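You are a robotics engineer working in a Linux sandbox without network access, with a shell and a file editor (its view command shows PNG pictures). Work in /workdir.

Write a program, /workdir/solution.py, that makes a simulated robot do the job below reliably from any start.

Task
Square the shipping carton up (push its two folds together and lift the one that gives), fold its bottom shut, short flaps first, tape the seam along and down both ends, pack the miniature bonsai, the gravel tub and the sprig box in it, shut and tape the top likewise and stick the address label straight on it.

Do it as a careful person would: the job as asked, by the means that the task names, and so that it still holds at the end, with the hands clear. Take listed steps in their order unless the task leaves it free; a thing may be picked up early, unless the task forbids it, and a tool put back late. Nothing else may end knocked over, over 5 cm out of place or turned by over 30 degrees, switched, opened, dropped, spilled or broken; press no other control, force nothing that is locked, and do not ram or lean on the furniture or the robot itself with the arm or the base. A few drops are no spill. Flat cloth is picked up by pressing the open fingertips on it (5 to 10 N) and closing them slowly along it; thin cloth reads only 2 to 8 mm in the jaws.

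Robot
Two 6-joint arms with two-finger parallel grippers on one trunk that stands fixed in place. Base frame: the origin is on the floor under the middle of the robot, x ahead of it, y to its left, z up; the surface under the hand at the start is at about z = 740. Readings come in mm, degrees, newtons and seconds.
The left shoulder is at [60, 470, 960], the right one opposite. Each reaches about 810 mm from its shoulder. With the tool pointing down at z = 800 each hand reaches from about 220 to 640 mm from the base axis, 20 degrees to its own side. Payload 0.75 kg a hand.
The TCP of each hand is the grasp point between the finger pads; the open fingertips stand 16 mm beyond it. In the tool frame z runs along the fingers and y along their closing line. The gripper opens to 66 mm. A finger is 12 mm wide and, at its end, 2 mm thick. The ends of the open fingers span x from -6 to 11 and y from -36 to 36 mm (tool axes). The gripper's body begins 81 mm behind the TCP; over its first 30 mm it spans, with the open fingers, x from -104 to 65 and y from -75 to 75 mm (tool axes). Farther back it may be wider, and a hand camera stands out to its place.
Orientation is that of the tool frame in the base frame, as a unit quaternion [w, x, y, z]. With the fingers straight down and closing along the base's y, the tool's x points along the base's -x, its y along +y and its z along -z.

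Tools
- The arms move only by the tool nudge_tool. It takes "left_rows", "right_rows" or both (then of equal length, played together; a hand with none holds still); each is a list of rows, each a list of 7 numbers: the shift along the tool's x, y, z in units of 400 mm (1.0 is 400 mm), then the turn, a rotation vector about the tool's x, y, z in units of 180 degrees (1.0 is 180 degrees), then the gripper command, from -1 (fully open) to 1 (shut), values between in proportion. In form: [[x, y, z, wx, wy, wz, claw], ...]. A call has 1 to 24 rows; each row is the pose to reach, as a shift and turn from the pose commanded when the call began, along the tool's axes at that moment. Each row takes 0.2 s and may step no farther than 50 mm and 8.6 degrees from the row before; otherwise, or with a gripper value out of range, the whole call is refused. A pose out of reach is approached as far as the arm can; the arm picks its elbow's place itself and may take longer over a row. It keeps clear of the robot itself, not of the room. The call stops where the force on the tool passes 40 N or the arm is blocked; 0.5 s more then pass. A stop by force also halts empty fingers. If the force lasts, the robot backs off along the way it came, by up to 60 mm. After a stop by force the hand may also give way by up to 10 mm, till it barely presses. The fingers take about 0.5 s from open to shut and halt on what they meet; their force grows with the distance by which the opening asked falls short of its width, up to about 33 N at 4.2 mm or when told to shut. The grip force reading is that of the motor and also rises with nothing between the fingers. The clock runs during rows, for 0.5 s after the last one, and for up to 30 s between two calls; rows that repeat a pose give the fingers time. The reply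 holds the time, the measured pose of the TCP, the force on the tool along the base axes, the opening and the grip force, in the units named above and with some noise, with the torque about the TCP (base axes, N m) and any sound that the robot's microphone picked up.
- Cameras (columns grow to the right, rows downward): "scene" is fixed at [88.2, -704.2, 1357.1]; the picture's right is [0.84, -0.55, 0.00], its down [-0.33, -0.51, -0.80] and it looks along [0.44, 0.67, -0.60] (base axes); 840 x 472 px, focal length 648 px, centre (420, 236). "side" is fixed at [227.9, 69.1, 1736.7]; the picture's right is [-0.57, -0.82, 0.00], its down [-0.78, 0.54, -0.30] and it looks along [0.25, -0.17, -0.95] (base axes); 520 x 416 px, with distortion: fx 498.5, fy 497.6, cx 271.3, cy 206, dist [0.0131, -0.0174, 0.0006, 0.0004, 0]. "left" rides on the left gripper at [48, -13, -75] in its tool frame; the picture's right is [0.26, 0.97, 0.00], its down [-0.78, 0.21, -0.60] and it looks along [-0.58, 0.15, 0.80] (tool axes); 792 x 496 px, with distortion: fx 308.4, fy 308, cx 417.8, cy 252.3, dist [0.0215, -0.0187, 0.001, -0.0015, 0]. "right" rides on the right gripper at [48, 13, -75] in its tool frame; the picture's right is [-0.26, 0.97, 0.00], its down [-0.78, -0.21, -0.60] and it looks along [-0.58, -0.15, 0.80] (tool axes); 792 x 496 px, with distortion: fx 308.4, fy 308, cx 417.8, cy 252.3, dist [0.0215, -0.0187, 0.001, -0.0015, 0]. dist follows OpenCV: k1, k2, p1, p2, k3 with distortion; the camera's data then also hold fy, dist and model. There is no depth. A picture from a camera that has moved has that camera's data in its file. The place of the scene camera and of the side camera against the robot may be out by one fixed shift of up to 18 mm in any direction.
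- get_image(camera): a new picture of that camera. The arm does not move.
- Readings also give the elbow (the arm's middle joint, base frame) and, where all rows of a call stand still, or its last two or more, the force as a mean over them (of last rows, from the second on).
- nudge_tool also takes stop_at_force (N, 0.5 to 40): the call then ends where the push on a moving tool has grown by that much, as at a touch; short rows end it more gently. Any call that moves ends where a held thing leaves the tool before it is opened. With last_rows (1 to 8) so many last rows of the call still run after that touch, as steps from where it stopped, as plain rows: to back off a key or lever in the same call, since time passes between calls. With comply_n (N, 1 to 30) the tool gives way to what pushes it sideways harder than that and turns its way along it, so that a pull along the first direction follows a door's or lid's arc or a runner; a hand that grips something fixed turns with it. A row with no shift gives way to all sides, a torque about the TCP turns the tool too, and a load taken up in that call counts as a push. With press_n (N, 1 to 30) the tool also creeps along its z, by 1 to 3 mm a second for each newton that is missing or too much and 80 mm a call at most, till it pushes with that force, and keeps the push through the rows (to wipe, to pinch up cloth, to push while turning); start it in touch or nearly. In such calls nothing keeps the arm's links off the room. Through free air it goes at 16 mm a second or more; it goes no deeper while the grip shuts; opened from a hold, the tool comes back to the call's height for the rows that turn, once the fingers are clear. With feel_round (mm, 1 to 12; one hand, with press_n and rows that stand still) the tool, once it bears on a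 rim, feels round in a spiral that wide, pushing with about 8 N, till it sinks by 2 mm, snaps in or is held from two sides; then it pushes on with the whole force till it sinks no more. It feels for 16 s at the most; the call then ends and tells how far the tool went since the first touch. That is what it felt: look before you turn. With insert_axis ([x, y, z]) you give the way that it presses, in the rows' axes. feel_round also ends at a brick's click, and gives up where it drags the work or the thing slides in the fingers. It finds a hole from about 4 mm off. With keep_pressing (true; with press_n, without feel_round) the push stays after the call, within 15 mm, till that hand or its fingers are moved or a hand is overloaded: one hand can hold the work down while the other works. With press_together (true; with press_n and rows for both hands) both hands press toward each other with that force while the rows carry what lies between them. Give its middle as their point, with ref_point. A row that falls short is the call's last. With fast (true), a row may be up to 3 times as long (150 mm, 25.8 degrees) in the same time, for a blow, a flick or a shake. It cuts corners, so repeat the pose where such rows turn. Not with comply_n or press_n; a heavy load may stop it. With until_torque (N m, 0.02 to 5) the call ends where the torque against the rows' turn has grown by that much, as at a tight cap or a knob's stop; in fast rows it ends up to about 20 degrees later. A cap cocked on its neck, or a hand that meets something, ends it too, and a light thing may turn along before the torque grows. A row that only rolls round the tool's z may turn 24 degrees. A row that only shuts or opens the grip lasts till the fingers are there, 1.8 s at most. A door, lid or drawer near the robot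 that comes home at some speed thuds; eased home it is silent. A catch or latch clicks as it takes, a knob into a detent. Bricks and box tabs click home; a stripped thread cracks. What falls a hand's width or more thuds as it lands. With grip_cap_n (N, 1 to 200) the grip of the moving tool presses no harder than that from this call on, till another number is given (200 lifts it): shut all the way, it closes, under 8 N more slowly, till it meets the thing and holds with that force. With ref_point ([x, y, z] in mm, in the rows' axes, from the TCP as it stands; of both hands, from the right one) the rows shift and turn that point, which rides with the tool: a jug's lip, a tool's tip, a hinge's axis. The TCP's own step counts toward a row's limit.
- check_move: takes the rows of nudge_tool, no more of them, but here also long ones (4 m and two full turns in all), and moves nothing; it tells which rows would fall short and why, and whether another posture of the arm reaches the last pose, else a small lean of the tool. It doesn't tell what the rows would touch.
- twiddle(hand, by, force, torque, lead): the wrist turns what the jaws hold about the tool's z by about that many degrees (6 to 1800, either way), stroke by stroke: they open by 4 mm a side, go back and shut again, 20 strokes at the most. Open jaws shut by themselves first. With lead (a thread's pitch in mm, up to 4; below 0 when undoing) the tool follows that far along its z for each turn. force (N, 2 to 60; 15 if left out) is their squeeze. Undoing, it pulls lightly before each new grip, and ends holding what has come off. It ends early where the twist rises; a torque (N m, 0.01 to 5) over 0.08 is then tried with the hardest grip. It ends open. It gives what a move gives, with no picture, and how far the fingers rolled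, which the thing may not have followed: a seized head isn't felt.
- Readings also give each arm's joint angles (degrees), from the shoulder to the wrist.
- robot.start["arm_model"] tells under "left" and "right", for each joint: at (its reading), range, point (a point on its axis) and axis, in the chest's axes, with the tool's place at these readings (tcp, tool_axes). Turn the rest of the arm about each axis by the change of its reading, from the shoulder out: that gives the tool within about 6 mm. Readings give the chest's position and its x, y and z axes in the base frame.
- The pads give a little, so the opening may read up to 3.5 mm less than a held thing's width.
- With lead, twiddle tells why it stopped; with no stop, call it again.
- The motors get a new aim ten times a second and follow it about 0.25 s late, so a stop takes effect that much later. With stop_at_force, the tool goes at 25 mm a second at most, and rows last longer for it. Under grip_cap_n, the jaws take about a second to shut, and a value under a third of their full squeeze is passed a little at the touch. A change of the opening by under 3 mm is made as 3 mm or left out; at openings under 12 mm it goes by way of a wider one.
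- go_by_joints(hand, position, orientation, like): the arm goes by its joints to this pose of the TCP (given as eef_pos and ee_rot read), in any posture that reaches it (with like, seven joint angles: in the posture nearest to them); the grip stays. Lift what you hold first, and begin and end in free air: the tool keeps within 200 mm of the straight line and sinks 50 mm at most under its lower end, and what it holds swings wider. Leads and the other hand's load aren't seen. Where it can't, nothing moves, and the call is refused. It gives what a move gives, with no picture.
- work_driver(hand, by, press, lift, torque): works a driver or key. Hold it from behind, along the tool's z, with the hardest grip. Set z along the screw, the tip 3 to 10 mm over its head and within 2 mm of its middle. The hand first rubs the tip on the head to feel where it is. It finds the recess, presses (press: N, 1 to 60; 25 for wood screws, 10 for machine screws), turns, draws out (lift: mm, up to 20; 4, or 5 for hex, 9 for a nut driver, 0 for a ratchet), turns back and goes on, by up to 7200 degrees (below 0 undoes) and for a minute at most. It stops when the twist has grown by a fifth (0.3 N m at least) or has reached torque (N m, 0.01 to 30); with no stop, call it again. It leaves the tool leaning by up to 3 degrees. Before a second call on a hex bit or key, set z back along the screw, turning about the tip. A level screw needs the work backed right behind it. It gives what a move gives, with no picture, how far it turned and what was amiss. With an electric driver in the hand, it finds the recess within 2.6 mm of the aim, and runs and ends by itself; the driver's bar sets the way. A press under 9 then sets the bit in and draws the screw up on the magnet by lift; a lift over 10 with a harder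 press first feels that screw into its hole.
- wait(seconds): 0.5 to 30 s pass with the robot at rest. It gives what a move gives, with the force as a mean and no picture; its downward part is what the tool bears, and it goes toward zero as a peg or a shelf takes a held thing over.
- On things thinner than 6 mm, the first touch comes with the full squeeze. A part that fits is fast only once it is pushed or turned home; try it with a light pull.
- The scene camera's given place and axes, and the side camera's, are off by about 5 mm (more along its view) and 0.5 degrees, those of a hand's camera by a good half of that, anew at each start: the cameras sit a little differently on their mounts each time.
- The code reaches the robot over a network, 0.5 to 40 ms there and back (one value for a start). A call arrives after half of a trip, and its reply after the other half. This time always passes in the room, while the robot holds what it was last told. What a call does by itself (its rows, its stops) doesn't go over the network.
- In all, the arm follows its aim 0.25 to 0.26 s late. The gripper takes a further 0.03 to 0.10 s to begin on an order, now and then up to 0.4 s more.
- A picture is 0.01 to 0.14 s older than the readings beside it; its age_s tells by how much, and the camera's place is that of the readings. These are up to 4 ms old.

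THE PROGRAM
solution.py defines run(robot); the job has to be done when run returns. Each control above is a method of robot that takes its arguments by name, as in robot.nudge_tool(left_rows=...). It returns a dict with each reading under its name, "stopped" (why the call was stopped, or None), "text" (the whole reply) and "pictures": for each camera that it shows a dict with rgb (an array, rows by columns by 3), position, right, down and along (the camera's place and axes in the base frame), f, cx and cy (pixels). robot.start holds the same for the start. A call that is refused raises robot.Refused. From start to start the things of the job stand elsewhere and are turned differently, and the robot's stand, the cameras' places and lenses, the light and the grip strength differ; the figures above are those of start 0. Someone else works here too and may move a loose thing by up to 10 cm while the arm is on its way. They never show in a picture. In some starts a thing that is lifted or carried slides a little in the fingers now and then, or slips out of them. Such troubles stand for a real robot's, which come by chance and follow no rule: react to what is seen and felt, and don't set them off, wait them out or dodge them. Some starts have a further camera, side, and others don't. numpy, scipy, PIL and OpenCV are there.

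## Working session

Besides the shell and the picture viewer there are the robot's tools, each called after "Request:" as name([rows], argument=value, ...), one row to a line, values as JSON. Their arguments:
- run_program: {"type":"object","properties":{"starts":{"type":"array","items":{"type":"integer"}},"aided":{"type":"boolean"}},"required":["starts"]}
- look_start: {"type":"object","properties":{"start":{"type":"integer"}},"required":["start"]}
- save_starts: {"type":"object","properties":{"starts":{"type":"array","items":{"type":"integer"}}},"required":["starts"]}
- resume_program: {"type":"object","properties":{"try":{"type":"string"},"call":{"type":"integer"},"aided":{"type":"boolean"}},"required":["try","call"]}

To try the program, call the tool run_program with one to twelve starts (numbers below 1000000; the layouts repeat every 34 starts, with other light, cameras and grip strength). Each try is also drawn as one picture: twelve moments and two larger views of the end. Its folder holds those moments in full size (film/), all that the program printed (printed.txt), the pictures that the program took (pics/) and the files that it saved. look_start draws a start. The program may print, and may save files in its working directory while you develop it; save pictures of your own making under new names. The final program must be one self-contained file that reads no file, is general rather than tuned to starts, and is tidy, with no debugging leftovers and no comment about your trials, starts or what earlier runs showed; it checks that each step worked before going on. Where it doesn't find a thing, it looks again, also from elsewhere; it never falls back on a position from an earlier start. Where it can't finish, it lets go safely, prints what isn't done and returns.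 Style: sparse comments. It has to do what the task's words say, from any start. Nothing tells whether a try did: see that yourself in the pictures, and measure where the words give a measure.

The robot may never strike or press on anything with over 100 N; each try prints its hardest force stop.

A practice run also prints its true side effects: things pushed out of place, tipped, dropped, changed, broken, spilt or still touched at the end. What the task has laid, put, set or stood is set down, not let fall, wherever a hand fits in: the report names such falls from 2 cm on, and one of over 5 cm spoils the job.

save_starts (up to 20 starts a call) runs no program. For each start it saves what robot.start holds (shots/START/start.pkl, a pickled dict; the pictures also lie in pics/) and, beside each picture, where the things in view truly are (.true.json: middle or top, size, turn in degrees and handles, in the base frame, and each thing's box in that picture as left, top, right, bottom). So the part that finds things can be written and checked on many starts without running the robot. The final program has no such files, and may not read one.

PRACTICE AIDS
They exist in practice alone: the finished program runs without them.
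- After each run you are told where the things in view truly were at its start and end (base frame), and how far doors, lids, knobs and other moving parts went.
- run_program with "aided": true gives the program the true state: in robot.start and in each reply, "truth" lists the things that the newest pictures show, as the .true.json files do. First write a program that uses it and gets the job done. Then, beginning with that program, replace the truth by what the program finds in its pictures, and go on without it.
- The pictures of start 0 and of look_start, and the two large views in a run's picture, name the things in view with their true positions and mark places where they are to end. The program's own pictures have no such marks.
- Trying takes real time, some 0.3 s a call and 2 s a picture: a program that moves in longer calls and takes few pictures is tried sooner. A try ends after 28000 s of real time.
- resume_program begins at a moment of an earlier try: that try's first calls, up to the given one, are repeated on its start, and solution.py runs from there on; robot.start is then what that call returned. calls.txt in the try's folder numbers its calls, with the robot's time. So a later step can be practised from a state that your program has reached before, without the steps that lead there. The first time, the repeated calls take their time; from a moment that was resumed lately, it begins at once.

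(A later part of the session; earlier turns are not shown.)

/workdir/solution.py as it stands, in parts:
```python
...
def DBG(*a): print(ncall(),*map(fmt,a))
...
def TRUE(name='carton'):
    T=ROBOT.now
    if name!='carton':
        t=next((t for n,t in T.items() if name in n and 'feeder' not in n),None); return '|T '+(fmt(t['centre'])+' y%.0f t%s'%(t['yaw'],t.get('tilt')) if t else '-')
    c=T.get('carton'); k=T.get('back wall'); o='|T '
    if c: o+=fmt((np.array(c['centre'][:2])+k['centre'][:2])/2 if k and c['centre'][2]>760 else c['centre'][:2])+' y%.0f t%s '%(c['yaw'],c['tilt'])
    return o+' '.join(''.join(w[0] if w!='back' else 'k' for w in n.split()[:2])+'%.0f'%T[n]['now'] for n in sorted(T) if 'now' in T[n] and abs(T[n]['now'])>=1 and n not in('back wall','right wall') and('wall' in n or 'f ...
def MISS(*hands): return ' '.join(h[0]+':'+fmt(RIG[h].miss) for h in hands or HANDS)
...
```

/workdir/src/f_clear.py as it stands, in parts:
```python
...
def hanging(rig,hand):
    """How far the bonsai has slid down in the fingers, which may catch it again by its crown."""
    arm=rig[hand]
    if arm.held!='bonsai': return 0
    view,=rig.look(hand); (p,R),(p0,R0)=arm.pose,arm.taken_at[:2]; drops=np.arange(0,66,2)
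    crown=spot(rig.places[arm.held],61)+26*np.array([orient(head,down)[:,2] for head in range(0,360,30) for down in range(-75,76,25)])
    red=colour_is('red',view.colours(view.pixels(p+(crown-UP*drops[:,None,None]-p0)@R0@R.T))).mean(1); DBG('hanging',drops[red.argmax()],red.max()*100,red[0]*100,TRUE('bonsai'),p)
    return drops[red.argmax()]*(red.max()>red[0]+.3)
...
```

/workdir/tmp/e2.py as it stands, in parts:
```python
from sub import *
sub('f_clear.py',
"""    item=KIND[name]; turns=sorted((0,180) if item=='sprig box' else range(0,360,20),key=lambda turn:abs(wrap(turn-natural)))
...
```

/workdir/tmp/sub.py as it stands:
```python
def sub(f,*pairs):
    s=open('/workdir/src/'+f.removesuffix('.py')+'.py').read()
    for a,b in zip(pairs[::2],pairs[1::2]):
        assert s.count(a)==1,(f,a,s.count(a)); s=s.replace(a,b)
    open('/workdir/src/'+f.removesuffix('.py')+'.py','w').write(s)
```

```bash
cd /workdir/tmp; python3 - <<'E'
from sub import sub
sub('f_clear.py','drops=np.arange(0,66,2)','drops=np.arange(0,59,2)')
E
cd ..; cat bf; ./bf; wc solution.py; grep -c "DBG\|TRUE(\|MISS(" solution.py; grep -n "#" solution.py | head -40; grep -n "def hanging" -A32 solution.py; cp -r src bak/src_141; cp solution.py bak/final_141.py
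```

```text
#!/usr/bin/env python3
# bf [out]   builds the final solution: no debug hooks, one statement a line, wrapped at 120 columns
import ast,glob,io,os,re,sys,textwrap,tokenize,keyword
os.chdir('/workdir'); W=120
raw=''.join(open(x).read() for x in sorted(glob.glob('src/[a-y]_*.py')))
raw=re.sub(r'^#: (.*)$',lambda m:f'SECTION({m[1]!r})',raw,flags=re.M)
def is_dbg(n): return isinstance(n,ast.Call) and isinstance(n.func,ast.Name) and n.func.id.startswith('DBG')
class Strip(ast.NodeTransformer):
    def visit_Expr(s,n): return None if is_dbg(n.value) else n
    def visit_If(s,n):
        if is_dbg(n.test): return None
        s.generic_visit(n); return n if n.body else None
tree=Strip().visit(ast.parse(raw))
def tokens(s):
    out=[]; depth=0; start=None
    for t in tokenize.generate_tokens(io.StringIO('('+s+')').readline):
        a,b=t.start[1]-1,t.end[1]-1
        if t.type==tokenize.FSTRING_START: depth+=1; start=a if depth==1 else start
        elif t.type==tokenize.FSTRING_END:
            depth-=1
            if not depth: out.append((s[start:b],start,b))
        elif not depth and t.string.strip(): out.append((t.string,a,b))
    return out[1:-1]
def pairs(T):
    st=[]; out=[]
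    for i,t in enumerate(T):
        if t[0] in('(','[','{'): st.append(i)
        elif t[0] in(')',']','}'): j=st.pop(); out.append((j,i,len(st)))
    return out
def dump(s):
    for pre,post in(('',''),('',' pass'),('if 0: pass\n',' pass'),('try: pass\n',' pass')):
        try: return ast.dump(ast.parse(pre+s+post))
        except SyntaxError: pass
def unparen(s):
    want=dump(s)
    if want is None: return s
    again=True
    while again:
        again=False; T=tokens(s)
        for i,j,d in pairs(T):
            if T[i][0]!='(': continue
            inner=T[i+1:j]; top=[t[0] for t in level0(inner)]
            if ',' in top and(d or T[0][0] not in('return',) and not is_multi_assign(s) or inner[-1][0]==','): continue
            if 'and' in top and 'or' in(T[i-1][0],*(t[0] for t in T[j+1:j+2])): continue
            t=s[:T[i][1]]+s[T[i][2]:T[j][1]]+s[T[j][2]:]
            if dump(t)==want: s=t; again=True; break
    return s
def is_multi_assign(s):
    try: n=ast.parse(s).body[0]
    except SyntaxError: return False
    return isinstance(n,ast.Assign) and isinstance(n.targets[0],ast.Tuple)
def level0(T):
    d=0
    for i,t in enumerate(T):
        if t[0] in(')',']','}'): d-=1
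        elif t[0] in('(','[','{'): d+=1
        elif not d: yield(*t,i)
def cuts(s):
    """Best places to cut a bracket's body: (positions, kind)."""
    T=tokens(s); found={}; lam=tgt=False; comp=False
    for w,a,b,i in level0(T):
        binary=i and(T[i-1][0] in(')',']','}') or re.match(r'[\w\'"]',T[i-1][0]) and not keyword.iskeyword(T[i-1][0]) or T[i-1][0] in('None','True','False'))
        if w=='lambda': lam=True
        elif w==':' and lam: lam=False
        elif w=='for': tgt=comp=True; found.setdefault(9,[]).append(a)
        elif w=='in' and tgt: tgt=False
        elif w=='if' and comp: found.setdefault(9,[]).append(a)
        elif w==',' and not lam and not tgt and b<len(s): found.setdefault(8,[]).append(b)
        elif w in('if','else'): found.setdefault(7,[]).append(a)
        elif w=='or': found.setdefault(6,[]).append(a)
        elif w=='and': found.setdefault(5,[]).append(a)
        elif w in('<','>','<=','>=','==','!='): found.setdefault(4,[]).append(a)
        elif w in('&','|'): found.setdefault(3,[]).append(a)
        elif w in('+','-') and binary: found.setdefault(2,[]).append(a)
        elif w in('*','/','@') and binary: found.setdefault(1,[]).append(a)
    found={k:[a for a in v if a] for k,v in found.items() if any(v)}
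    return (found[max(found)],max(found)) if found else([],0)
def body(s,ind):
    if ind+len(s)<=W: return [' '*ind+s]
    at,kind=cuts(s); options=[]
    if at:
        pieces=[s[a:b].strip() for a,b in zip([0]+at,at+[len(s)])]
        if kind==8 and max(map(len,pieces))<32 or kind<=2:
            packed=[pieces[0]]
            for p in pieces[1:]:
                if ind+len(packed[-1])+1+len(p)<=W: packed[-1]+=' '+p
                else: packed.append(p)
            pieces=packed
        options.append([l for p in pieces for l in(bracket(p,ind) if len(pieces)==1 else body(p,ind))])
        if kind>=5 or len(options[0])==len(pieces): return options[0]
    options.append(bracket(s,ind))
    return min(options,key=badness)
def badness(lines): return len(lines)+50*sum(len(l)>W for l in lines)
def bracket(s,ind):
    T=tokens(s); options=[]
    for i,j,d in pairs(T):
        if d or j==i+1: continue
        head,inner,tail=s[:T[i][2]],s[T[i][2]:T[j][1]],s[T[j][1]:]
        if len(inner)<20: continue
        lines=[' '*ind+head,*body(inner,ind+4),*([' '*ind+tail] if ind+len(tail)<=W else bracket(tail[1:],ind)[:0] or [' '*ind+tail])]
        options.append((badness(lines)-len(inner)/1000,lines))
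    return min(options)[1] if options else [' '*ind+s]
def statement(s,ind):
    s=unparen(s)
    if ind+len(s)<=W: return [' '*ind+s]
    T=tokens(s); top=list(level0(T)); options=[bracket(s,ind)]; end=len(s)-s.endswith(':'); start=None
    if T[0][0] in('return','if','elif','while'): start=T[0][2]
    elif T[0][0]=='for': start=next(t[2] for t in top if t[0]=='in')
    elif T[0][0] not in('def','class','with'): start=max((t[2] for t in top if t[0] in('=','+=','-=','*=','&=')),default=None)
    if start and cuts(s[start:end].strip())[0]:
        lines=[' '*ind+s[:start]+' (',*body(s[start:end].strip(),ind+4),' '*ind+')'+s[end:]]
        options.insert(0 if cuts(s[start:end].strip())[1]>=4 else 1,lines)
    return min(options,key=badness)
def is_doc(n): return isinstance(n,ast.Expr) and isinstance(n.value,ast.Constant) and isinstance(n.value.value,str)
def is_section(n): return isinstance(n,ast.Expr) and isinstance(n.value,ast.Call) and getattr(n.value.func,'id','')=='SECTION'
DEFS=(ast.FunctionDef,ast.ClassDef); U=ast.unparse
def block(nodes,ind):
    out=[]; prev=None
    for n in nodes:
        imp=lambda x:isinstance(x,(ast.Import,ast.ImportFrom))
        if prev is None: gap=0
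        elif is_section(prev): gap=2 if isinstance(n,DEFS) else 1
        elif isinstance(n,DEFS) or isinstance(prev,DEFS) or is_section(n): gap=1 if ind else 2
        elif not ind and(is_doc(prev) or imp(prev) and n.lineno>prev.end_lineno+1): gap=1
        else: gap=int(is_doc(prev) and isinstance(n,ast.Assign) and ind==4 and n.col_offset==4 and n.targets[0].__class__ is ast.Tuple and U(n.targets[0]).isupper())
        out+=['']*gap+node(n,ind); prev=n
    return out
def node(n,ind):
    pad=' '*ind; sub=lambda b:block(b,ind+4)
    if is_section(n): return ['# '+n.value.args[0].value]
    if is_doc(n):
        text=n.value.value
        if ind+len(text)+6<=W: return [f'{pad}"""{text}"""']
        return textwrap.wrap('"""'+text,W,initial_indent=pad,subsequent_indent=pad)+[pad+'"""']
    if isinstance(n,ast.FunctionDef): return [pad+'@'+U(d) for d in n.decorator_list]+statement(f'def {n.name}({U(n.args)}):',ind)+sub(n.body)
    if isinstance(n,ast.ClassDef): return [pad+f'class {n.name}'+(f'({", ".join(map(U,n.bases))})' if n.bases else '')+':']+sub(n.body)
    if isinstance(n,ast.If):
        out=statement(f'if {U(n.test)}:',ind)+sub(n.body)
        while len(n.orelse)==1 and isinstance(n.orelse[0],ast.If) and n.orelse[0].col_offset==n.col_offset: n=n.orelse[0]; out+=statement(f'elif {U(n.test)}:',ind)+sub(n.body)
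        return out+([pad+'else:']+sub(n.orelse) if n.orelse else [])
    if isinstance(n,(ast.For,ast.While,ast.With)):
        import copy; m=copy.copy(n); m.body=[ast.Pass()]; m.orelse=[]
        return statement(U(m).split('\n')[0],ind)+sub(n.body)+([pad+'else:']+sub(n.orelse) if getattr(n,'orelse',0) else [])
    if isinstance(n,ast.Try):
        out=[pad+'try:']+sub(n.body)
        for h in n.handlers: out+=[pad+'except '+U(h.type)+(f' as {h.name}' if h.name else '')+':']+sub(h.body)
        return out+([pad+'else:']+sub(n.orelse) if n.orelse else [])+([pad+'finally:']+sub(n.finalbody) if n.finalbody else [])
    return statement(U(n),ind)
text='\n'.join(block(tree.body,0))+'\n'
tree.body=[n for n in tree.body if not is_section(n)]; new=ast.parse(text)
def flat(t):
    for n in ast.walk(t):
        if is_doc(n): n.value.value=' '.join(n.value.value.split())
    return ast.dump(t)
assert flat(new)==flat(tree),'formatting changed the program'
assert not re.search(r'DBG|TRUE\(|MISS\(|INSIDE|truth|\bopen\(',text)
loads=[n.id for n in ast.walk(new) if isinstance(n,ast.Name) and isinstance(n.ctx,ast.Load)]+[n.attr for n in ast.walk(new) if isinstance(n,ast.Attribute) and isinstance(n.ctx,ast.Load)]
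for n in ast.walk(new):
    if isinstance(n,DEFS) and n.name not in loads and not n.name.startswith('__') and n.name!='run': print('unused',n.name)
    if isinstance(n,ast.alias) and(n.asname or n.name) not in loads: print('unused import',n.name)
    if isinstance(n,ast.Attribute) and isinstance(n.ctx,ast.Store) and n.attr not in loads: print('unused attribute',n.attr)
    if isinstance(n,(ast.FunctionDef,ast.Module)):
        used={m.id for m in ast.walk(n) if isinstance(m,ast.Name) and isinstance(m.ctx,ast.Load)}
        for name in {m.id for m in ast.walk(n) if isinstance(m,ast.Name) and isinstance(m.ctx,ast.Store)}-used-{'_'}: print('unused in',getattr(n,'name','module'),name)
        for a in n.args.args if hasattr(n,'args') else():
            if a.arg not in used|{'_','self'}: print('unused argument',n.name,a.arg)
for k,l in enumerate(text.split('\n')):
    if len(l)>W: print('long',k+1,len(l),l.strip()[:60])
open(sys.argv[1] if sys.argv[1:] else 'solution.py','w').write(text); print(text.count('\n'),'lines',len(text),'bytes')
unused in module FLAP
unused in module BOARD
unused in module TOP
3702 lines 142729 bytes
  3702  18355 142729 solution.py
0
31:# Geometry and kinematics
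251:# Moving the soft arms
600:# Seeing
1098:# Finding things
1570:# Choosing where and how to work
1750:# Making room
2134:# Folding the flaps
2375:# Squaring the carton up
2705:# Taping
3148:# Turning the carton over
3246:# Packing
3418:# Labelling
3557:# The job
1837:def hanging(rig, hand):
1838-    """How far the bonsai has slid down in the fingers, which may catch it again by its crown."""
1839-    arm = rig[hand]
1840-    if arm.held != 'bonsai':
1841-        return 0
1842-    view, = rig.look(hand)
1843-    (p, R), (p0, R0) = arm.pose, arm.taken_at[:2]
1844-    drops = np.arange(0, 59, 2)
1845-    crown = spot(rig.places[arm.held], 61) + 26 * np.array(
1846-        [orient(head, down)[:, 2] for head in range(0, 360, 30) for down in range(-75, 76, 25)]
1847-    )
1848-    red = colour_is('red', view.colours(view.pixels(p + (crown - UP * drops[:, None, None] - p0) @ R0 @ R.T))).mean(1)
1849-    return drops[red.argmax()] * (red.max() > red[0] + 0.3)
1850-
1851-
1852-def lift_item(rig, hand, pose):
1853-    rig.move(hand, *pose, step=20)
1854-    if hanging(rig, hand):
1855-        raise Trouble(f'the {rig[hand].held} has slid down in the fingers')
1856-
1857-
1858-def set_down(rig, hand, pose):
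1859-    rig.move(hand, *above(pose, 4), step=15)
1860-    rig[hand].exert()
1861-    if rig[hand].miss[2] < 7:
1862-        rig.move(hand, *above(pose, -2))
1863-    if rig[hand].miss[2] > 22:
1864-        raise Trouble(f'the {rig[hand].held} does not go down')
1865-    rig.grip([hand], 66)
1866-    rig.astray.discard(KIND[rig[hand].held])
1867-    rig[hand].hold(None)
1868-
1869-
```

```bash
cd /workdir; grep -n "\bFLAP\b\|\bBOARD\b\|\bTOP\b" src/*.py dev/hook.py | cut -c1-220; sed -n 1,30p solution.py
```

```text
src/c_see.py:182:    BOARD,FLAP,TOP=3.5,76.3,57.2
src/c_see.py:193:    def mid(self): return np.array([self.x,self.y,TABLE+(self.TOP if self.closed_below else 131.5)])
src/c_see.py:202:        return self.mid+sign*(middle+out*self.BOARD/2),sign*out,along,length,hinge
src/c_see.py:210:            boards.append(slab(middle-along*length/2-out*self.BOARD/2-UP*hinge,along*length,UP*2*hinge,out*self.BOARD))
src/c_see.py:212:                way,thick=up*cos(angle)-out*sin(angle),(out*cos(angle)+up*sin(angle))*self.BOARD
src/c_see.py:213:                boards.append(slab(middle+up*hinge-along*width/2-thick/2,along*width,way*self.FLAP,thick))
src/c_see.py:215:        if self.lying: boards=(boards-self.mid)@spin(self.d*90).T+self.at(75*cos(self.shear),0,self.BOARD+75*sin(self.shear))
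src/c_see.py:231:            tip=np.array([self.flap(flap,getattr(self,flap),self.FLAP,0,along) for along in range(-63,64,7)]); across=unit(cross(tip[-1]-tip[0],tip-view.p))
src/g_flaps.py:7:    return by_tip(carton.flap(hand,angle,carton.FLAP)+R[:,2]*21+upward*11.2+UP*up,R)
src/g_flaps.py:92:    return by_tip(carton.at(u,v,carton.TOP+1+up)-R[:,0]*6,R)
src/g_flaps.py:102:        left.exert(-UP*force); gap=max(20,2*(69-np.sqrt(carton.FLAP**2-min(height,70)**2)))
src/h_square.py:26:    lying=carton.at(75*cos(carton.shear),0,carton.BOARD+75*sin(carton.shear)); mid=lying+(goal.mid-lying)*[t*(2-t),t*t,0]
src/i_tape.py:7:ON_TOP=Carton.TOP+12
src/l_label.py:11:    return by_tip(carton.at(55-np.sqrt(101**2-min(height,54)**2)-back,LABEL_V,carton.TOP+height),label_grip(carton.head,turn))
src/l_label.py:12:def dab_pose(carton,roll,u,up=0.): return by_tip(carton.at(u,LABEL_V,carton.TOP+2+up),orient(carton.head+180,72,roll))
src/l_label.py:49:    carton=rig.carton; views=look_at(rig,'right',carton.at(0,LABEL_V,carton.TOP),distances=(240,300)); carton=track(rig)
src/l_label.py:50:    def label(x): return placed([('white',brick((-58,-38.3,0),(58,38.3,.5)))],carton.at(x[0],x[1],carton.TOP),rz(carton.head+x[2]))
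"""Builds, packs, tapes and labels a shipping carton with two arms. Millimetres, degrees and newtons throughout."""

import re
from contextlib import suppress
from copy import copy
from functools import partial
from itertools import product, takewhile

import cv2
import numpy as np
from scipy.spatial.transform import Rotation

HANDS = ('left', 'right')
SIDE = {'left': -1, 'right': 1}
OTHER = {'left': 'right', 'right': 'left'}
TABLE = 740.0
UP = np.array([0, 0, 1.0])
Q_LOW = np.array([-175, -104, 2, -175, -105, -175.0])
Q_HIGH = np.array([175, 70, 155, 175, 126, 175.0])
STIFFNESS = np.array([72, 160, 136, 100, 60, 20.0])
FLANGE_TO_TOOL = np.array([[0, 0, 1.0], [0, 1, 0], [-1, 0, 0]])
WRIST = 199.6
TIP = 16.0
norm = np.linalg.norm


class Trouble(Exception):
    """A step did not go as planned."""
```

Request:
run_program(starts=[282,283,284,285,286,287,288,289,290,291,292,293], aided=false)

```text
start 282: the program ran to its end; ended at 1349 s after 1103 calls; force stops 0; side effects: none; picture: runs/141_start282/film.png
truly, at the start (base frame, mm): shipping carton middle [461.0, -112.0, 742.0], turned -60.0 degrees; miniature bonsai middle [484.0, 84.0, 783.0], turned 89.0 degrees; shipping carton inside top [418.0, -136.0, 818.0], turned -60.0 degrees; gravel tub middle [493.0, 175.0, 771.0], turned 119.0 degrees; sprig box middle [388.0, 175.0, 757.0], turned -105.0 degrees; address label middle [647.0, 114.0, 815.0], turned -65.0 degrees; shipping carton left bottom flap middle [366.0, -126.0, 748.0], turned to 0.0 degrees (shut 90.0, open 0.0); shipping carton front bottom flap middle [380.0, -158.0, 742.0], turned to 0.0 degrees (shut 90.0, open 0.0); shipping carton left wall middle [444.0, -81.0, 748.0], turned to 2.0 degrees (shut 90.0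, open 0.0); shipping carton back bottom flap middle [454.0, -289.0, 751.0], turned to 0.0 degrees (shut 90.0, open 0.0); shipping carton back wall middle [535.0, -242.0, 751.0], turned to 178.0 degrees (shut 90.0, open 0.0); shipping carton left top flap middle [522.0, -37.0, 748.0], turned to 0.0 degrees (shut 90.0, open 0.0); shipping carton front top flap middle [543.0, -66.0, 742.0], turned to 0.0 degrees (shut 90.0, open 0.0); shipping carton back top flap middle [617.0, -196.0, 751.0], turned to 0.0 degrees (shut 90.0, open 0.0)
truly, at the end (base frame, mm): shipping carton middle [444.0, -122.0, 797.0], turned -49.0 degrees; miniature bonsai middle [401.0, -184.0, 788.0], turned -87.0 degrees; shipping carton inside top [386.0, -172.0, 748.0], turned -49.0 degrees; gravel tub middle [441.0, -231.0, 778.0], turned -117.0 degrees; sprig box middle [345.0, -125.0, 765.0], turned 129.0 degrees; address label middle [367.0, -186.0, 855.0], turned -138.0 degrees; shipping carton right top flap middle [435.0, -228.0, 849.0], turned to 90.0 degrees (shut 90.0, open 0.0); shipping carton back top flap middle [358.0, -198.0, 853.0], turned to 90.3 degrees (shut 90.0, open 0.0); shipping carton back wall middle [329.0, -223.0, 797.0], turned to 90.6 degrees (shut 90.0, open 0.0); shipping carton right wall middle [460.0, -257.0, 797.0], turned to 89.4 degrees (shut 90.0, open 0.0); shipping carton front top flap middle [415.0, -147.0, 853.0], turned to 90.2 degrees (shut 90.0, open 0.0); shipping carton left top flap middle [338.0, -117.0, 849.0], turned to 90.0 degrees (shut 90.0, open 0.0); red tape gun middle [542.0, -493.0, 769.0], turned 6.0 degrees; shipping carton back bottom flap middle [358.0, -198.0, 742.0], turned to 90.0 degrees (shut 90.0, open 0.0); shipping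 carton front bottom flap middle [415.0, -147.0, 742.0], turned to 90.0 degrees (shut 90.0, open 0.0); shipping carton left wall middle [313.0, -88.0, 797.0], turned to 89.4 degrees (shut 90.0, open 0.0)
truly, parts that move: shipping carton left bottom flap turns from 90 (shut) to 0 (open) degrees: 0 at the start, 0 to 141.1 on the way, 89.7 at the end; shipping carton front bottom flap turns from 90 (shut) to 0 (open) degrees: 0 at the start, -3.3 to 90.3 on the way, 90 at the end; shipping carton left wall turns from 90 (shut) to 0 (open) degrees: 2 at the start, 2 to 134.5 on the way, 89.4 at the end; shipping carton back bottom flap turns from 90 (shut) to 0 (open) degrees: 0 at the start, -6.2 to 90.3 on the way, 90 at the end; shipping carton back wall turns from 90 (shut) to 0 (open) degrees: 178 at the start, 45.5 to 178 on the way, 90.6 at the end; shipping carton left top flap turns from 90 (shut) to 0 (open) degrees: 0 at the start, 0 to 141.3 on the way, 90 at the end; shipping carton front top flap turns from 90 (shut) to 0 (open) degrees: 0 at the start, -45.9 to 90.3 on the way, 90.2 at the end; shipping carton back top flap turns from 90 (shut) to 0 (open) degrees: 0 at the start, -44.7 to 90.3 on the way, 90.3 at the end
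The carton is packed, taped and labelled.

start 283: the program ran to its end; ended at 694 s after 564 calls; force stops 0; side effects: post gun is still touched; picture: runs/141_start283/film.png
truly, at the start (base frame, mm): shipping carton middle [500.0, -5.0, 742.0], turned -90.0 degrees; miniature bonsai middle [369.0, 172.0, 783.0], turned -42.0 degrees; shipping carton inside top [450.0, -5.0, 818.0], turned -90.0 degrees; gravel tub middle [516.0, 314.0, 771.0], turned -155.0 degrees; sprig box middle [372.0, 273.0, 757.0], turned 162.0 degrees; address label middle [605.0, 270.0, 815.0], turned -90.0 degrees; shipping carton front bottom flap middle [406.0, -5.0, 742.0], turned to 0.0 degrees (shut 90.0, open 0.0); shipping carton left bottom flap middle [410.0, 30.0, 748.0], turned to 0.0 degrees (shut 90.0, open 0.0); shipping carton back bottom flap middle [406.0, -155.0, 751.0], turned to 0.0 degrees (shut 90.0, open 0.0); shipping carton right bottom flap middle [410.0, -190.0, 744.0], turned to -0.0 degrees (shut 90.0, open 0.0); shipping carton left wall middle [500.0, 30.0, 748.0], turned to 2.0 degrees (shut 90.0, open 0.0); shipping carton back wall middle [500.0, -155.0, 751.0], turned to 178.0 degrees (shut 90.0, open 0.0); shipping carton right wall middle [500.0, -190.0, 744.0], turned to 2.0 degrees (shut 90.0, open 0.0); shipping carton left top flap middle [590.0, 30.0, 748.0], turned to 0.0 degrees (shut 90.0, open 0.0); shipping carton front top flap middle [594.0, -5.0, 742.0], turned to 0.0 degrees (shut 90.0, open 0.0); shipping carton back top flap middle [594.0, -155.0, 751.0], turned to 0.0 degrees (shut 90.0, open 0.0)
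truly, at the end (base frame, mm): shipping carton middle [354.0, -228.0, 871.0], turned -47.0 degrees; miniature bonsai middle [407.0, 412.0, 783.0], turned -7.0 degrees; shipping carton inside top [410.0, -175.0, 921.0], turned -47.0 degrees; gravel tub middle [516.0, 314.0, 771.0], turned -155.0 degrees; sprig box middle [367.0, 313.0, 757.0], turned 167.0 degrees; address label middle [605.0, 270.0, 815.0], turned -90.0 degrees; red tape gun middle [567.0, -370.0, 1170.0], turned 127.0 degrees; shipping carton right bottom flap middle [461.0, -229.0, 923.0], turned to 90.0 degrees (shut 90.0, open 0.0); shipping carton right wall middle [487.0, -257.0, 871.0], turned to 89.1 degrees (shut 90.0, open 0.0); shipping carton front bottom flap middle [382.0, -202.0, 927.0], turned to 90.2 degrees (shut 90.0, open 0.0); shipping carton back bottom flap middle [439.0, -150.0, 927.0], turned to 90.3 degrees (shut 90.0, open 0.0); label feeder middle [631.0, 270.0, 777.0], turned -90.0 degrees; shipping carton left bottom flap middle [359.0, -123.0, 923.0], turned to 90.0 degrees (shut 90.0, open 0.0); shipping carton back wall middle [467.0, -124.0, 871.0], turned to 90.9 degrees (shut 90.0, open 0.0)
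truly, parts that move: shipping carton front bottom flap turns from 90 (shut) to 0 (open) degrees: 0 at the start, -3.8 to 90.3 on the way, 90.2 at the end; shipping carton left bottom flap turns from 90 (shut) to 0 (open) degrees: 0 at the start, 0 to 141.3 on the way, 90 at the end; shipping carton back bottom flap turns from 90 (shut) to 0 (open) degrees: 0 at the start, -5.5 to 90.3 on the way, 90.3 at the end; shipping carton right bottom flap turns from 90 (shut) to 0 (open) degrees: -0 at the start, -1 to 141 on the way, 90 at the end; shipping carton left wall turns from 90 (shut) to 0 (open) degrees: 2 at the start, 2 to 132.4 on the way, 89.1 at the end; shipping carton back wall turns from 90 (shut) to 0 (open) degrees: 178 at the start, 47.6 to 178 on the way, 90.9 at the end; shipping carton right wall turns from 90 (shut) to 0 (open) degrees: 2 at the start, 2 to 132.4 on the way, 89.1 at the end; shipping carton left top flap turns from 90 (shut) to 0 (open) degrees: 0 at the start, 0 to 0 on the way, 0 at the end
Trouble in the step "put the tape gun back": the right hand cannot reach [ 567. -366. 1218.]
Trouble in the step "put the tape gun back": the right hand cannot reach [ 556. -354. 1213.]
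Trouble in the step "put the tape gun back": the right hand cannot reach [ 557. -354. 1212.]
Trouble in the step "put the tape gun back": the right hand cannot reach [ 557. -353. 1212.]
Trouble in the step "put the tape gun back": the right hand cannot reach [ 557. -354. 1212.]
Trouble in the step "put the tape gun back": the right hand cannot reach [ 557. -353. 1212.]
Not done: put the tape gun back, turn the carton over, spread the top flaps, pack the sprig box, pack the gravel tub, pack the bonsai, fold the top flaps, tape the top, put the tape gun back again, stick the label on

start 284: the program ran to its end; ended at 1391 s after 1160 calls; force stops 0; side effects: none; picture: runs/141_start284/film.png
truly, at the start (base frame, mm): shipping carton middle [382.0, -193.0, 742.0], turned -58.0 degrees; miniature bonsai middle [443.0, 36.0, 783.0], turned -106.0 degrees; shipping carton inside top [340.0, -219.0, 818.0], turned -58.0 degrees; gravel tub middle [455.0, 123.0, 771.0], turned -158.0 degrees; sprig box middle [337.0, 117.0, 757.0], turned -10.0 degrees; address label middle [597.0, 153.0, 815.0], turned -120.0 degrees; shipping carton left top flap middle [440.0, -116.0, 748.0], turned to 0.0 degrees (shut 90.0, open 0.0); shipping carton left bottom flap middle [287.0, -211.0, 748.0], turned to 0.0 degrees (shut 90.0, open 0.0); shipping carton left wall middle [364.0, -163.0, 748.0], turned to 2.0 degrees (shut 90.0, open 0.0); shipping carton front bottom flap middle [302.0, -243.0, 742.0], turned to 0.0 degrees (shut 90.0, open 0.0); shipping carton front top flap middle [462.0, -144.0, 742.0], turned to 0.0 degrees (shut 90.0, open 0.0); label feeder middle [620.0, 140.0, 777.0], turned -120.0 degrees; shipping carton back bottom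 flap middle [381.0, -370.0, 751.0], turned to 0.0 degrees (shut 90.0, open 0.0); shipping carton back wall middle [461.0, -321.0, 751.0], turned to 178.0 degrees (shut 90.0, open 0.0); shipping carton back top flap middle [541.0, -271.0, 751.0], turned to 0.0 degrees (shut 90.0, open 0.0); shipping carton right bottom flap middle [403.0, -398.0, 744.0], turned to -0.0 degrees (shut 90.0, open 0.0)
truly, at the end (base frame, mm): shipping carton inside top [378.0, -161.0, 748.0], turned -46.0 degrees; gravel tub middle [434.0, -216.0, 778.0], turned -63.0 degrees; sprig box middle [335.0, -116.0, 765.0], turned -50.0 degrees; address label middle [357.0, -171.0, 855.0], turned -137.0 degrees; shipping carton right top flap middle [429.0, -214.0, 849.0], turned to 90.0 degrees (shut 90.0, open 0.0); shipping carton back top flap middle [350.0, -188.0, 853.0], turned to 90.3 degrees (shut 90.0, open 0.0); shipping carton back wall middle [322.0, -214.0, 797.0], turned to 90.3 degrees (shut 90.0, open 0.0); shipping carton right wall middle [455.0, -242.0, 797.0], turned to 89.7 degrees (shut 90.0, open 0.0); red tape gun middle [471.0, -536.0, 769.0], turned 25.0 degrees; shipping carton front top flap middle [405.0, -134.0, 853.0], turned to 90.2 degrees (shut 90.0, open 0.0); shipping carton left top flap middle [327.0, -108.0, 849.0], turned to 90.0 degrees (shut 90.0, open 0.0); shipping carton back bottom flap middle [350.0, -188.0, 742.0], turned to 90.0 degrees (shut 90.0, open 0.0); shipping carton front bottom flap middle [405.0, -134.0, 742.0], turned to 90.0 degrees (shut 90.0, open 0.0); shipping carton left wall middle [300.0, -80.0, 797.0], turned to 89.7 degrees (shut 90.0, open 0.0); shipping carton left bottom flap middle [327.0, -108.0, 745.0], turned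 to 89.7 degrees (shut 90.0, open 0.0)
truly, parts that move: shipping carton left top flap turns from 90 (shut) to 0 (open) degrees: 0 at the start, 0 to 140.9 on the way, 90 at the end; shipping carton left bottom flap turns from 90 (shut) to 0 (open) degrees: 0 at the start, 0 to 141 on the way, 89.7 at the end; shipping carton left wall turns from 90 (shut) to 0 (open) degrees: 2 at the start, 2 to 135 on the way, 89.7 at the end; shipping carton front bottom flap turns from 90 (shut) to 0 (open) degrees: 0 at the start, -3.8 to 90.3 on the way, 90 at the end; shipping carton front top flap turns from 90 (shut) to 0 (open) degrees: 0 at the start, -45.1 to 90.3 on the way, 90.2 at the end; shipping carton back bottom flap turns from 90 (shut) to 0 (open) degrees: 0 at the start, -5.4 to 90.3 on the way, 90 at the end; shipping carton back wall turns from 90 (shut) to 0 (open) degrees: 178 at the start, 45 to 178 on the way, 90.3 at the end; shipping carton back top flap turns from 90 (shut) to 0 (open) degrees: 0 at the start, -45.1 to 90.3 on the way, 90.3 at the end
Trouble in the step "make room for the carton": the sprig box has slipped out
The carton is packed, taped and labelled.

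start 285: the program ran to its end; ended at 1317 s after 1067 calls; force stops 0; side effects: none; picture: runs/141_start285/film.png
truly, at the start (base frame, mm): shipping carton middle [502.0, -24.0, 742.0], turned -97.0 degrees; miniature bonsai middle [481.0, 183.0, 783.0], turned -5.0 degrees; shipping carton inside top [453.0, -19.0, 818.0], turned -97.0 degrees; gravel tub middle [566.0, 172.0, 771.0], turned -169.0 degrees; sprig box middle [383.0, 285.0, 757.0], turned 50.0 degrees; address label middle [536.0, 313.0, 815.0], turned -61.0 degrees; shipping carton back bottom flap middle [391.0, -162.0, 751.0], turned to 0.0 degrees (shut 90.0, open 0.0); label feeder middle [559.0, 326.0, 777.0], turned -61.0 degrees; shipping carton front bottom flap middle [409.0, -13.0, 742.0], turned to 0.0 degrees (shut 90.0, open 0.0); shipping carton left bottom flap middle [417.0, 21.0, 748.0], turned to 0.0 degrees (shut 90.0, open 0.0); shipping carton back wall middle [485.0, -173.0, 751.0], turned to 178.0 degrees (shut 90.0, open 0.0); shipping carton left wall middle [506.0, 11.0, 748.0], turned to 2.0 degrees (shut 90.0, open 0.0); shipping carton back top flap middle [578.0, -184.0, 751.0], turned to 0.0 degrees (shut 90.0, open 0.0); shipping carton front top flap middle [595.0, -35.0, 742.0], turned to 0.0 degrees (shut 90.0, open 0.0); shipping carton left top flap middle [595.0, 0.0, 748.0], turned to 0.0 degrees (shut 90.0, open 0.0); red tape gun middle [586.0, -394.0, 769.0], turned 0.0 degrees
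truly, at the end (base frame, mm): shipping carton middle [434.0, -111.0, 797.0], turned -47.0 degrees; miniature bonsai middle [390.0, -174.0, 788.0], turned 158.0 degrees; shipping carton inside top [378.0, -163.0, 748.0], turned -47.0 degrees; gravel tub middle [434.0, -219.0, 778.0], turned -88.0 degrees; sprig box middle [335.0, -117.0, 765.0], turned -50.0 degrees; address label middle [360.0, -178.0, 855.0], turned -138.0 degrees; shipping carton right top flap middle [428.0, -218.0, 849.0], turned to 90.0 degrees (shut 90.0, open 0.0); shipping carton back top flap middle [351.0, -190.0, 853.0], turned to 90.3 degrees (shut 90.0, open 0.0); shipping carton back wall middle [323.0, -216.0, 797.0], turned to 90.6 degrees (shut 90.0, open 0.0); shipping carton right wall middle [454.0, -246.0, 797.0], turned to 89.4 degrees (shut 90.0, open 0.0); shipping carton front top flap middle [406.0, -137.0, 853.0], turned to 90.2 degrees (shut 90.0, open 0.0); shipping carton left top flap middle [329.0, -109.0, 849.0], turned to 90.0 degrees (shut 90.0, open 0.0); label feeder middle [559.0, 326.0, 777.0], turned -61.0 degrees; shipping carton back bottom flap middle [351.0, -190.0, 742.0], turned to 90.0 degrees (shut 90.0, open 0.0); red tape gun middle [591.0, -397.0, 769.0], turned 1.0 degrees; shipping carton left wall middle [303.0, -82.0, 797.0], turned to 89.4 degrees (shut 90.0, open 0.0)
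truly, parts that move: shipping carton back bottom flap turns from 90 (shut) to 0 (open) degrees: 0 at the start, -6.3 to 90.3 on the way, 90 at the end; shipping carton front bottom flap turns from 90 (shut) to 0 (open) degrees: 0 at the start, -3.9 to 90.3 on the way, 90 at the end; shipping carton left bottom flap turns from 90 (shut) to 0 (open) degrees: 0 at the start, 0 to 141.3 on the way, 89.7 at the end; shipping carton back wall turns from 90 (shut) to 0 (open) degrees: 178 at the start, 45.5 to 178 on the way, 90.6 at the end; shipping carton left wall turns from 90 (shut) to 0 (open) degrees: 2 at the start, 2 to 134.5 on the way, 89.4 at the end; shipping carton back top flap turns from 90 (shut) to 0 (open) degrees: 0 at the start, -45.4 to 90.3 on the way, 90.3 at the end; shipping carton front top flap turns from 90 (shut) to 0 (open) degrees: 0 at the start, -45 to 90.3 on the way, 90.2 at the end; shipping carton left top flap turns from 90 (shut) to 0 (open) degrees: 0 at the start, 0 to 140.9 on the way, 90 at the end
The carton is packed, taped and labelled.

start 286: the program ran to its end; ended at 1430 s after 1178 calls; force stops 0; side effects: none; picture: runs/141_start286/film.png
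truly, at the start (base frame, mm): shipping carton middle [476.0, -144.0, 742.0], turned -72.0 degrees; miniature bonsai middle [618.0, -74.0, 783.0], turned 148.0 degrees; shipping carton inside top [429.0, -159.0, 818.0], turned -72.0 degrees; gravel tub middle [438.0, 86.0, 771.0], turned 44.0 degrees; sprig box middle [326.0, 23.0, 757.0], turned -81.0 degrees; address label middle [595.0, 84.0, 815.0], turned -74.0 degrees; shipping carton left bottom flap middle [380.0, -139.0, 748.0], turned to 0.0 degrees (shut 90.0, open 0.0); shipping carton front bottom flap middle [387.0, -173.0, 742.0], turned to 0.0 degrees (shut 90.0, open 0.0); shipping carton left wall middle [465.0, -110.0, 748.0], turned to 2.0 degrees (shut 90.0, open 0.0); shipping carton back bottom flap middle [434.0, -316.0, 751.0], turned to 0.0 degrees (shut 90.0, open 0.0); shipping carton right bottom flap middle [449.0, -348.0, 744.0], turned to -0.0 degrees (shut 90.0, open 0.0); shipping carton back wall middle [523.0, -286.0, 751.0], turned to 178.0 degrees (shut 90.0, open 0.0); shipping carton left top flap middle [550.0, -82.0, 748.0], turned to 0.0 degrees (shut 90.0, open 0.0); shipping carton front top flap middle [565.0, -114.0, 742.0], turned to 0.0 degrees (shut 90.0, open 0.0); label feeder middle [620.0, 91.0, 777.0], turned -74.0 degrees; shipping carton right wall middle [534.0, -320.0, 744.0], turned to 2.0 degrees (shut 90.0, open 0.0)
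truly, at the end (base frame, mm): shipping carton middle [434.0, -127.0, 797.0], turned -49.0 degrees; miniature bonsai middle [386.0, -187.0, 788.0], turned -19.0 degrees; shipping carton inside top [376.0, -178.0, 748.0], turned -49.0 degrees; gravel tub middle [430.0, -235.0, 778.0], turned -147.0 degrees; sprig box middle [333.0, -132.0, 772.0], turned 125.0 degrees; address label middle [358.0, -190.0, 855.0], turned -139.0 degrees; shipping carton right top flap middle [425.0, -233.0, 849.0], turned to 90.0 degrees (shut 90.0, open 0.0); shipping carton back top flap middle [346.0, -203.0, 853.0], turned to 90.3 degrees (shut 90.0, open 0.0); shipping carton back wall middle [317.0, -228.0, 797.0], turned to 89.5 degrees (shut 90.0, open 0.0); shipping carton right wall middle [449.0, -262.0, 797.0], turned to 90.5 degrees (shut 90.0, open 0.0); shipping carton front top flap middle [405.0, -153.0, 853.0], turned to 90.2 degrees (shut 90.0, open 0.0); shipping carton left top flap middle [326.0, -123.0, 849.0], turned to 90.0 degrees (shut 90.0, open 0.0); red tape gun middle [485.0, -574.0, 769.0], turned 24.0 degrees; shipping carton back bottom flap middle [346.0, -203.0, 742.0], turned to 90.0 degrees (shut 90.0, open 0.0); shipping carton front bottom flap middle [405.0, -153.0, 742.0], turned to 90.0 degrees (shut 90.0, open 0.0); shipping carton left wall middle [301.0, -94.0, 797.0], turned to 90.5 degrees (shut 90.0, open 0.0)
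truly, parts that move: shipping carton left bottom flap turns from 90 (shut) to 0 (open) degrees: 0 at the start, 0 to 141.3 on the way, 89.7 at the end; shipping carton front bottom flap turns from 90 (shut) to 0 (open) degrees: 0 at the start, -4 to 90.3 on the way, 90 at the end; shipping carton left wall turns from 90 (shut) to 0 (open) degrees: 2 at the start, 2 to 133.5 on the way, 90.5 at the end; shipping carton back bottom flap turns from 90 (shut) to 0 (open) degrees: 0 at the start, -5.5 to 90.3 on the way, 90 at the end; shipping carton right bottom flap turns from 90 (shut) to 0 (open) degrees: -0 at the start, -0.9 to 141.1 on the way, 89.7 at the end; shipping carton back wall turns from 90 (shut) to 0 (open) degrees: 178 at the start, 46.5 to 178 on the way, 89.5 at the end; shipping carton left top flap turns from 90 (shut) to 0 (open) degrees: 0 at the start, 0 to 132.5 on the way, 90 at the end; shipping carton front top flap turns from 90 (shut) to 0 (open) degrees: 0 at the start, -44.7 to 90.3 on the way, 90.2 at the end
Trouble in the step "pack the sprig box": stopped in row 9 (left hand): the held thing left the tool; the commanded pose is now the measured one
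The carton is packed, taped and labelled.

start 287: the program ran to its end; ended at 1252 s after 1049 calls; force stops 0; side effects: none; picture: runs/141_start287/film.png
truly, at the start (base frame, mm): shipping carton middle [394.0, -117.0, 742.0], turned -85.0 degrees; miniature bonsai middle [432.0, 63.0, 783.0], turned 2.0 degrees; shipping carton inside top [345.0, -122.0, 818.0], turned -85.0 degrees; gravel tub middle [539.0, 153.0, 771.0], turned -123.0 degrees; sprig box middle [383.0, 191.0, 757.0], turned 101.0 degrees; address label middle [660.0, 99.0, 815.0], turned -98.0 degrees; shipping carton left bottom flap middle [301.0, -90.0, 748.0], turned to 0.0 degrees (shut 90.0, open 0.0); shipping carton front bottom flap middle [301.0, -126.0, 742.0], turned to 0.0 degrees (shut 90.0, open 0.0); shipping carton left wall middle [391.0, -82.0, 748.0], turned to 2.0 degrees (shut 90.0, open 0.0); shipping carton back bottom flap middle [314.0, -275.0, 751.0], turned to 0.0 degrees (shut 90.0, open 0.0); shipping carton back wall middle [407.0, -267.0, 751.0], turned to 178.0 degrees (shut 90.0, open 0.0); shipping carton left top flap middle [481.0, -74.0, 748.0], turned to 0.0 degrees (shut 90.0, open 0.0); shipping carton right bottom flap middle [321.0, -309.0, 744.0], turned to -0.0 degrees (shut 90.0, open 0.0); shipping carton front top flap middle [488.0, -109.0, 742.0], turned to 0.0 degrees (shut 90.0, open 0.0); shipping carton right wall middle [410.0, -302.0, 744.0], turned to 2.0 degrees (shut 90.0, open 0.0); shipping carton back top flap middle [501.0, -258.0, 751.0], turned to 0.0 degrees (shut 90.0, open 0.0)
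truly, at the end (base frame, mm): shipping carton middle [435.0, -113.0, 797.0], turned -48.0 degrees; miniature bonsai middle [390.0, -174.0, 788.0], turned 177.0 degrees; shipping carton inside top [378.0, -164.0, 748.0], turned -48.0 degrees; gravel tub middle [434.0, -221.0, 778.0], turned -38.0 degrees; sprig box middle [338.0, -122.0, 765.0], turned 130.0 degrees; address label middle [360.0, -178.0, 855.0], turned -138.0 degrees; shipping carton right top flap middle [428.0, -219.0, 849.0], turned to 90.0 degrees (shut 90.0, open 0.0); shipping carton back top flap middle [350.0, -191.0, 853.0], turned to 90.3 degrees (shut 90.0, open 0.0); shipping carton back wall middle [322.0, -217.0, 797.0], turned to 90.5 degrees (shut 90.0, open 0.0); shipping carton right wall middle [453.0, -248.0, 797.0], turned to 89.5 degrees (shut 90.0, open 0.0); shipping carton front top flap middle [406.0, -138.0, 853.0], turned to 90.2 degrees (shut 90.0, open 0.0); red tape gun middle [509.0, -503.0, 769.0], turned -5.0 degrees; shipping carton left top flap middle [329.0, -110.0, 849.0], turned to 90.0 degrees (shut 90.0, open 0.0); shipping carton back bottom flap middle [350.0, -191.0, 742.0], turned to 90.0 degrees (shut 90.0, open 0.0); shipping carton front bottom flap middle [406.0, -138.0, 742.0], turned to 90.0 degrees (shut 90.0, open 0.0); shipping carton left wall middle [303.0, -82.0, 797.0], turned to 89.5 degrees (shut 90.0, open 0.0)
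truly, parts that move: shipping carton left bottom flap turns from 90 (shut) to 0 (open) degrees: 0 at the start, 0 to 141.2 on the way, 89.7 at the end; shipping carton front bottom flap turns from 90 (shut) to 0 (open) degrees: 0 at the start, -4.5 to 90.3 on the way, 90 at the end; shipping carton left wall turns from 90 (shut) to 0 (open) degrees: 2 at the start, 2 to 134.5 on the way, 89.5 at the end; shipping carton back bottom flap turns from 90 (shut) to 0 (open) degrees: 0 at the start, -5.9 to 90.3 on the way, 90 at the end; shipping carton back wall turns from 90 (shut) to 0 (open) degrees: 178 at the start, 45.5 to 178 on the way, 90.5 at the end; shipping carton left top flap turns from 90 (shut) to 0 (open) degrees: 0 at the start, 0 to 141.2 on the way, 90 at the end; shipping carton right bottom flap turns from 90 (shut) to 0 (open) degrees: -0 at the start, -3.4 to 140.8 on the way, 89.7 at the end; shipping carton front top flap turns from 90 (shut) to 0 (open) degrees: 0 at the start, -44.7 to 90.3 on the way, 90.2 at the end
The carton is packed, taped and labelled.

start 288: the program ran to its end; ended at 1276 s after 1064 calls; force stops 0; side effects: none; picture: runs/141_start288/film.png
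truly, at the start (base frame, mm): miniature bonsai middle [435.0, 8.0, 783.0], turned -175.0 degrees; shipping carton inside top [433.0, -192.0, 818.0], turned -93.0 degrees; gravel tub middle [527.0, 232.0, 771.0], turned -67.0 degrees; sprig box middle [350.0, 42.0, 757.0], turned 79.0 degrees; address label middle [572.0, 60.0, 815.0], turned -103.0 degrees; shipping carton left bottom flap middle [395.0, -155.0, 748.0], turned to 0.0 degrees (shut 90.0, open 0.0); shipping carton front bottom flap middle [389.0, -190.0, 742.0], turned to 0.0 degrees (shut 90.0, open 0.0); shipping carton back bottom flap middle [382.0, -340.0, 751.0], turned to 0.0 degrees (shut 90.0, open 0.0); shipping carton left wall middle [485.0, -160.0, 748.0], turned to 2.0 degrees (shut 90.0, open 0.0); label feeder middle [597.0, 54.0, 777.0], turned -103.0 degrees; shipping carton right bottom flap middle [385.0, -375.0, 744.0], turned to -0.0 degrees (shut 90.0, open 0.0); shipping carton back wall middle [476.0, -344.0, 751.0], turned to 178.0 degrees (shut 90.0, open 0.0); shipping carton right wall middle [474.0, -380.0, 744.0], turned to 2.0 degrees (shut 90.0, open 0.0)
truly, at the end (base frame, mm): miniature bonsai middle [396.0, -181.0, 788.0], turned 19.0 degrees; gravel tub middle [436.0, -235.0, 778.0], turned 30.0 degrees; sprig box middle [344.0, -126.0, 765.0], turned -53.0 degrees; address label middle [368.0, -184.0, 855.0], turned -140.0 degrees; shipping carton right top flap middle [433.0, -229.0, 849.0], turned to 90.0 degrees (shut 90.0, open 0.0); shipping carton back top flap middle [356.0, -199.0, 853.0], turned to 90.3 degrees (shut 90.0, open 0.0); shipping carton back wall middle [327.0, -223.0, 797.0], turned to 90.5 degrees (shut 90.0, open 0.0); shipping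 carton right wall middle [458.0, -259.0, 797.0], turned to 89.5 degrees (shut 90.0, open 0.0); shipping carton front top flap middle [415.0, -148.0, 853.0], turned to 90.2 degrees (shut 90.0, open 0.0); shipping carton left top flap middle [338.0, -117.0, 849.0], turned to 90.0 degrees (shut 90.0, open 0.0); shipping carton back bottom flap middle [356.0, -199.0, 742.0], turned to 90.0 degrees (shut 90.0, open 0.0); red tape gun middle [578.0, -553.0, 769.0], turned 19.0 degrees; shipping carton front bottom flap middle [415.0, -148.0, 742.0], turned to 90.0 degrees (shut 90.0, open 0.0); shipping carton left wall middle [313.0, -88.0, 797.0], turned to 89.5 degrees (shut 90.0, open 0.0); shipping carton left bottom flap middle [338.0, -117.0, 745.0], turned to 89.7 degrees (shut 90.0, open 0.0)
truly, parts that move: shipping carton left bottom flap turns from 90 (shut) to 0 (open) degrees: 0 at the start, -0.1 to 141 on the way, 89.7 at the end; shipping carton front bottom flap turns from 90 (shut) to 0 (open) degrees: 0 at the start, -3.4 to 90.3 on the way, 90 at the end; shipping carton back bottom flap turns from 90 (shut) to 0 (open) degrees: 0 at the start, -4.7 to 90.3 on the way, 90 at the end; shipping carton left wall turns from 90 (shut) to 0 (open) degrees: 2 at the start, 2 to 131.3 on the way, 89.5 at the end; shipping carton right bottom flap turns from 90 (shut) to 0 (open) degrees: -0 at the start, -0.1 to 141 on the way, 89.7 at the end; shipping carton back wall turns from 90 (shut) to 0 (open) degrees: 178 at the start, 48.7 to 178 on the way, 90.5 at the end; shipping carton right wall turns from 90 (shut) to 0 (open) degrees: 2 at the start, 2 to 131.3 on the way, 89.5 at the end; shipping carton right top flap turns from 90 (shut) to 0 (open)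 degrees: -0 at the start, -0.9 to 101.7 on the way, 90 at the end
The carton is packed, taped and labelled.

start 289: the program ran to its end; ended at 1692 s after 1295 calls; force stops 0; side effects: none; picture: runs/141_start289/film.png
truly, at the start (base frame, mm): shipping carton middle [447.0, -139.0, 742.0], turned -84.0 degrees; miniature bonsai middle [419.0, 225.0, 783.0], turned -153.0 degrees; shipping carton inside top [398.0, -144.0, 818.0], turned -84.0 degrees; gravel tub middle [459.0, 75.0, 771.0], turned 81.0 degrees; sprig box middle [343.0, 60.0, 757.0], turned -38.0 degrees; address label middle [575.0, 217.0, 815.0], turned -86.0 degrees; shipping carton left bottom flap middle [354.0, -113.0, 748.0], turned to 0.0 degrees (shut 90.0, open 0.0); shipping carton front bottom flap middle [354.0, -148.0, 742.0], turned to 0.0 degrees (shut 90.0, open 0.0); shipping carton left wall middle [444.0, -104.0, 748.0], turned to 2.0 degrees (shut 90.0, open 0.0); label feeder middle [601.0, 219.0, 777.0], turned -86.0 degrees; shipping carton back bottom flap middle [369.0, -297.0, 751.0], turned to 0.0 degrees (shut 90.0, open 0.0); shipping carton right bottom flap middle [376.0, -332.0, 744.0], turned to -0.0 degrees (shut 90.0, open 0.0); shipping carton back wall middle [462.0, -288.0, 751.0], turned to 178.0 degrees (shut 90.0, open 0.0); shipping carton left top flap middle [533.0, -95.0, 748.0], turned to 0.0 degrees (shut 90.0, open 0.0)
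truly, at the end (base frame, mm): miniature bonsai middle [385.0, -185.0, 788.0], turned 14.0 degrees; gravel tub middle [426.0, -232.0, 778.0], turned -176.0 degrees; sprig box middle [332.0, -128.0, 765.0], turned 127.0 degrees; address label middle [357.0, -187.0, 855.0], turned -141.0 degrees; shipping carton right top flap middle [421.0, -232.0, 849.0], turned to 89.9 degrees (shut 90.0, open 0.0); shipping carton back top flap middle [345.0, -200.0, 853.0], turned to 90.3 degrees (shut 90.0, open 0.0); shipping carton back wall middle [315.0, -225.0, 797.0], turned to 90.6 degrees (shut 90.0, open 0.0); shipping carton right wall middle [445.0, -262.0, 797.0], turned to 89.4 degrees (shut 90.0, open 0.0); shipping carton front top flap middle [404.0, -150.0, 853.0], turned to 90.2 degrees (shut 90.0, open 0.0); red tape gun middle [482.0, -539.0, 769.0], turned -8.0 degrees; shipping carton left top flap middle [327.0, -118.0, 849.0], turned to 90.0 degrees (shut 90.0, open 0.0); shipping carton back bottom flap middle [345.0, -200.0, 742.0], turned to 90.0 degrees (shut 90.0, open 0.0); shipping carton front bottom flap middle [404.0, -150.0, 742.0], turned to 90.0 degrees (shut 90.0, open 0.0); shipping carton left wall middle [303.0, -89.0, 797.0], turned to 89.4 degrees (shut 90.0, open 0.0); shipping carton left bottom flap middle [327.0, -118.0, 745.0], turned to 89.7 degrees (shut 90.0, open 0.0); label feeder middle [601.0, 219.0, 777.0], turned -86.0 degrees
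truly, parts that move: shipping carton left bottom flap turns from 90 (shut) to 0 (open) degrees: 0 at the start, 0 to 141.8 on the way, 89.7 at the end; shipping carton front bottom flap turns from 90 (shut) to 0 (open) degrees: 0 at the start, -4.3 to 90.3 on the way, 90 at the end; shipping carton left wall turns from 90 (shut) to 0 (open) degrees: 2 at the start, 2 to 133.8 on the way, 89.4 at the end; shipping carton back bottom flap turns from 90 (shut) to 0 (open) degrees: 0 at the start, -5.8 to 90.3 on the way, 90 at the end; shipping carton right bottom flap turns from 90 (shut) to 0 (open) degrees: -0 at the start, -0.4 to 140.8 on the way, 89.7 at the end; shipping carton back wall turns from 90 (shut) to 0 (open) degrees: 178 at the start, 46.2 to 178 on the way, 90.6 at the end; shipping carton left top flap turns from 90 (shut) to 0 (open) degrees: 0 at the start, 0 to 141.2 on the way, 90 at the end; shipping carton right wall turns from 90 (shut) to 0 (open) degrees: 2 at the start, 2 to 133.8 on the way, 89.4 at the end
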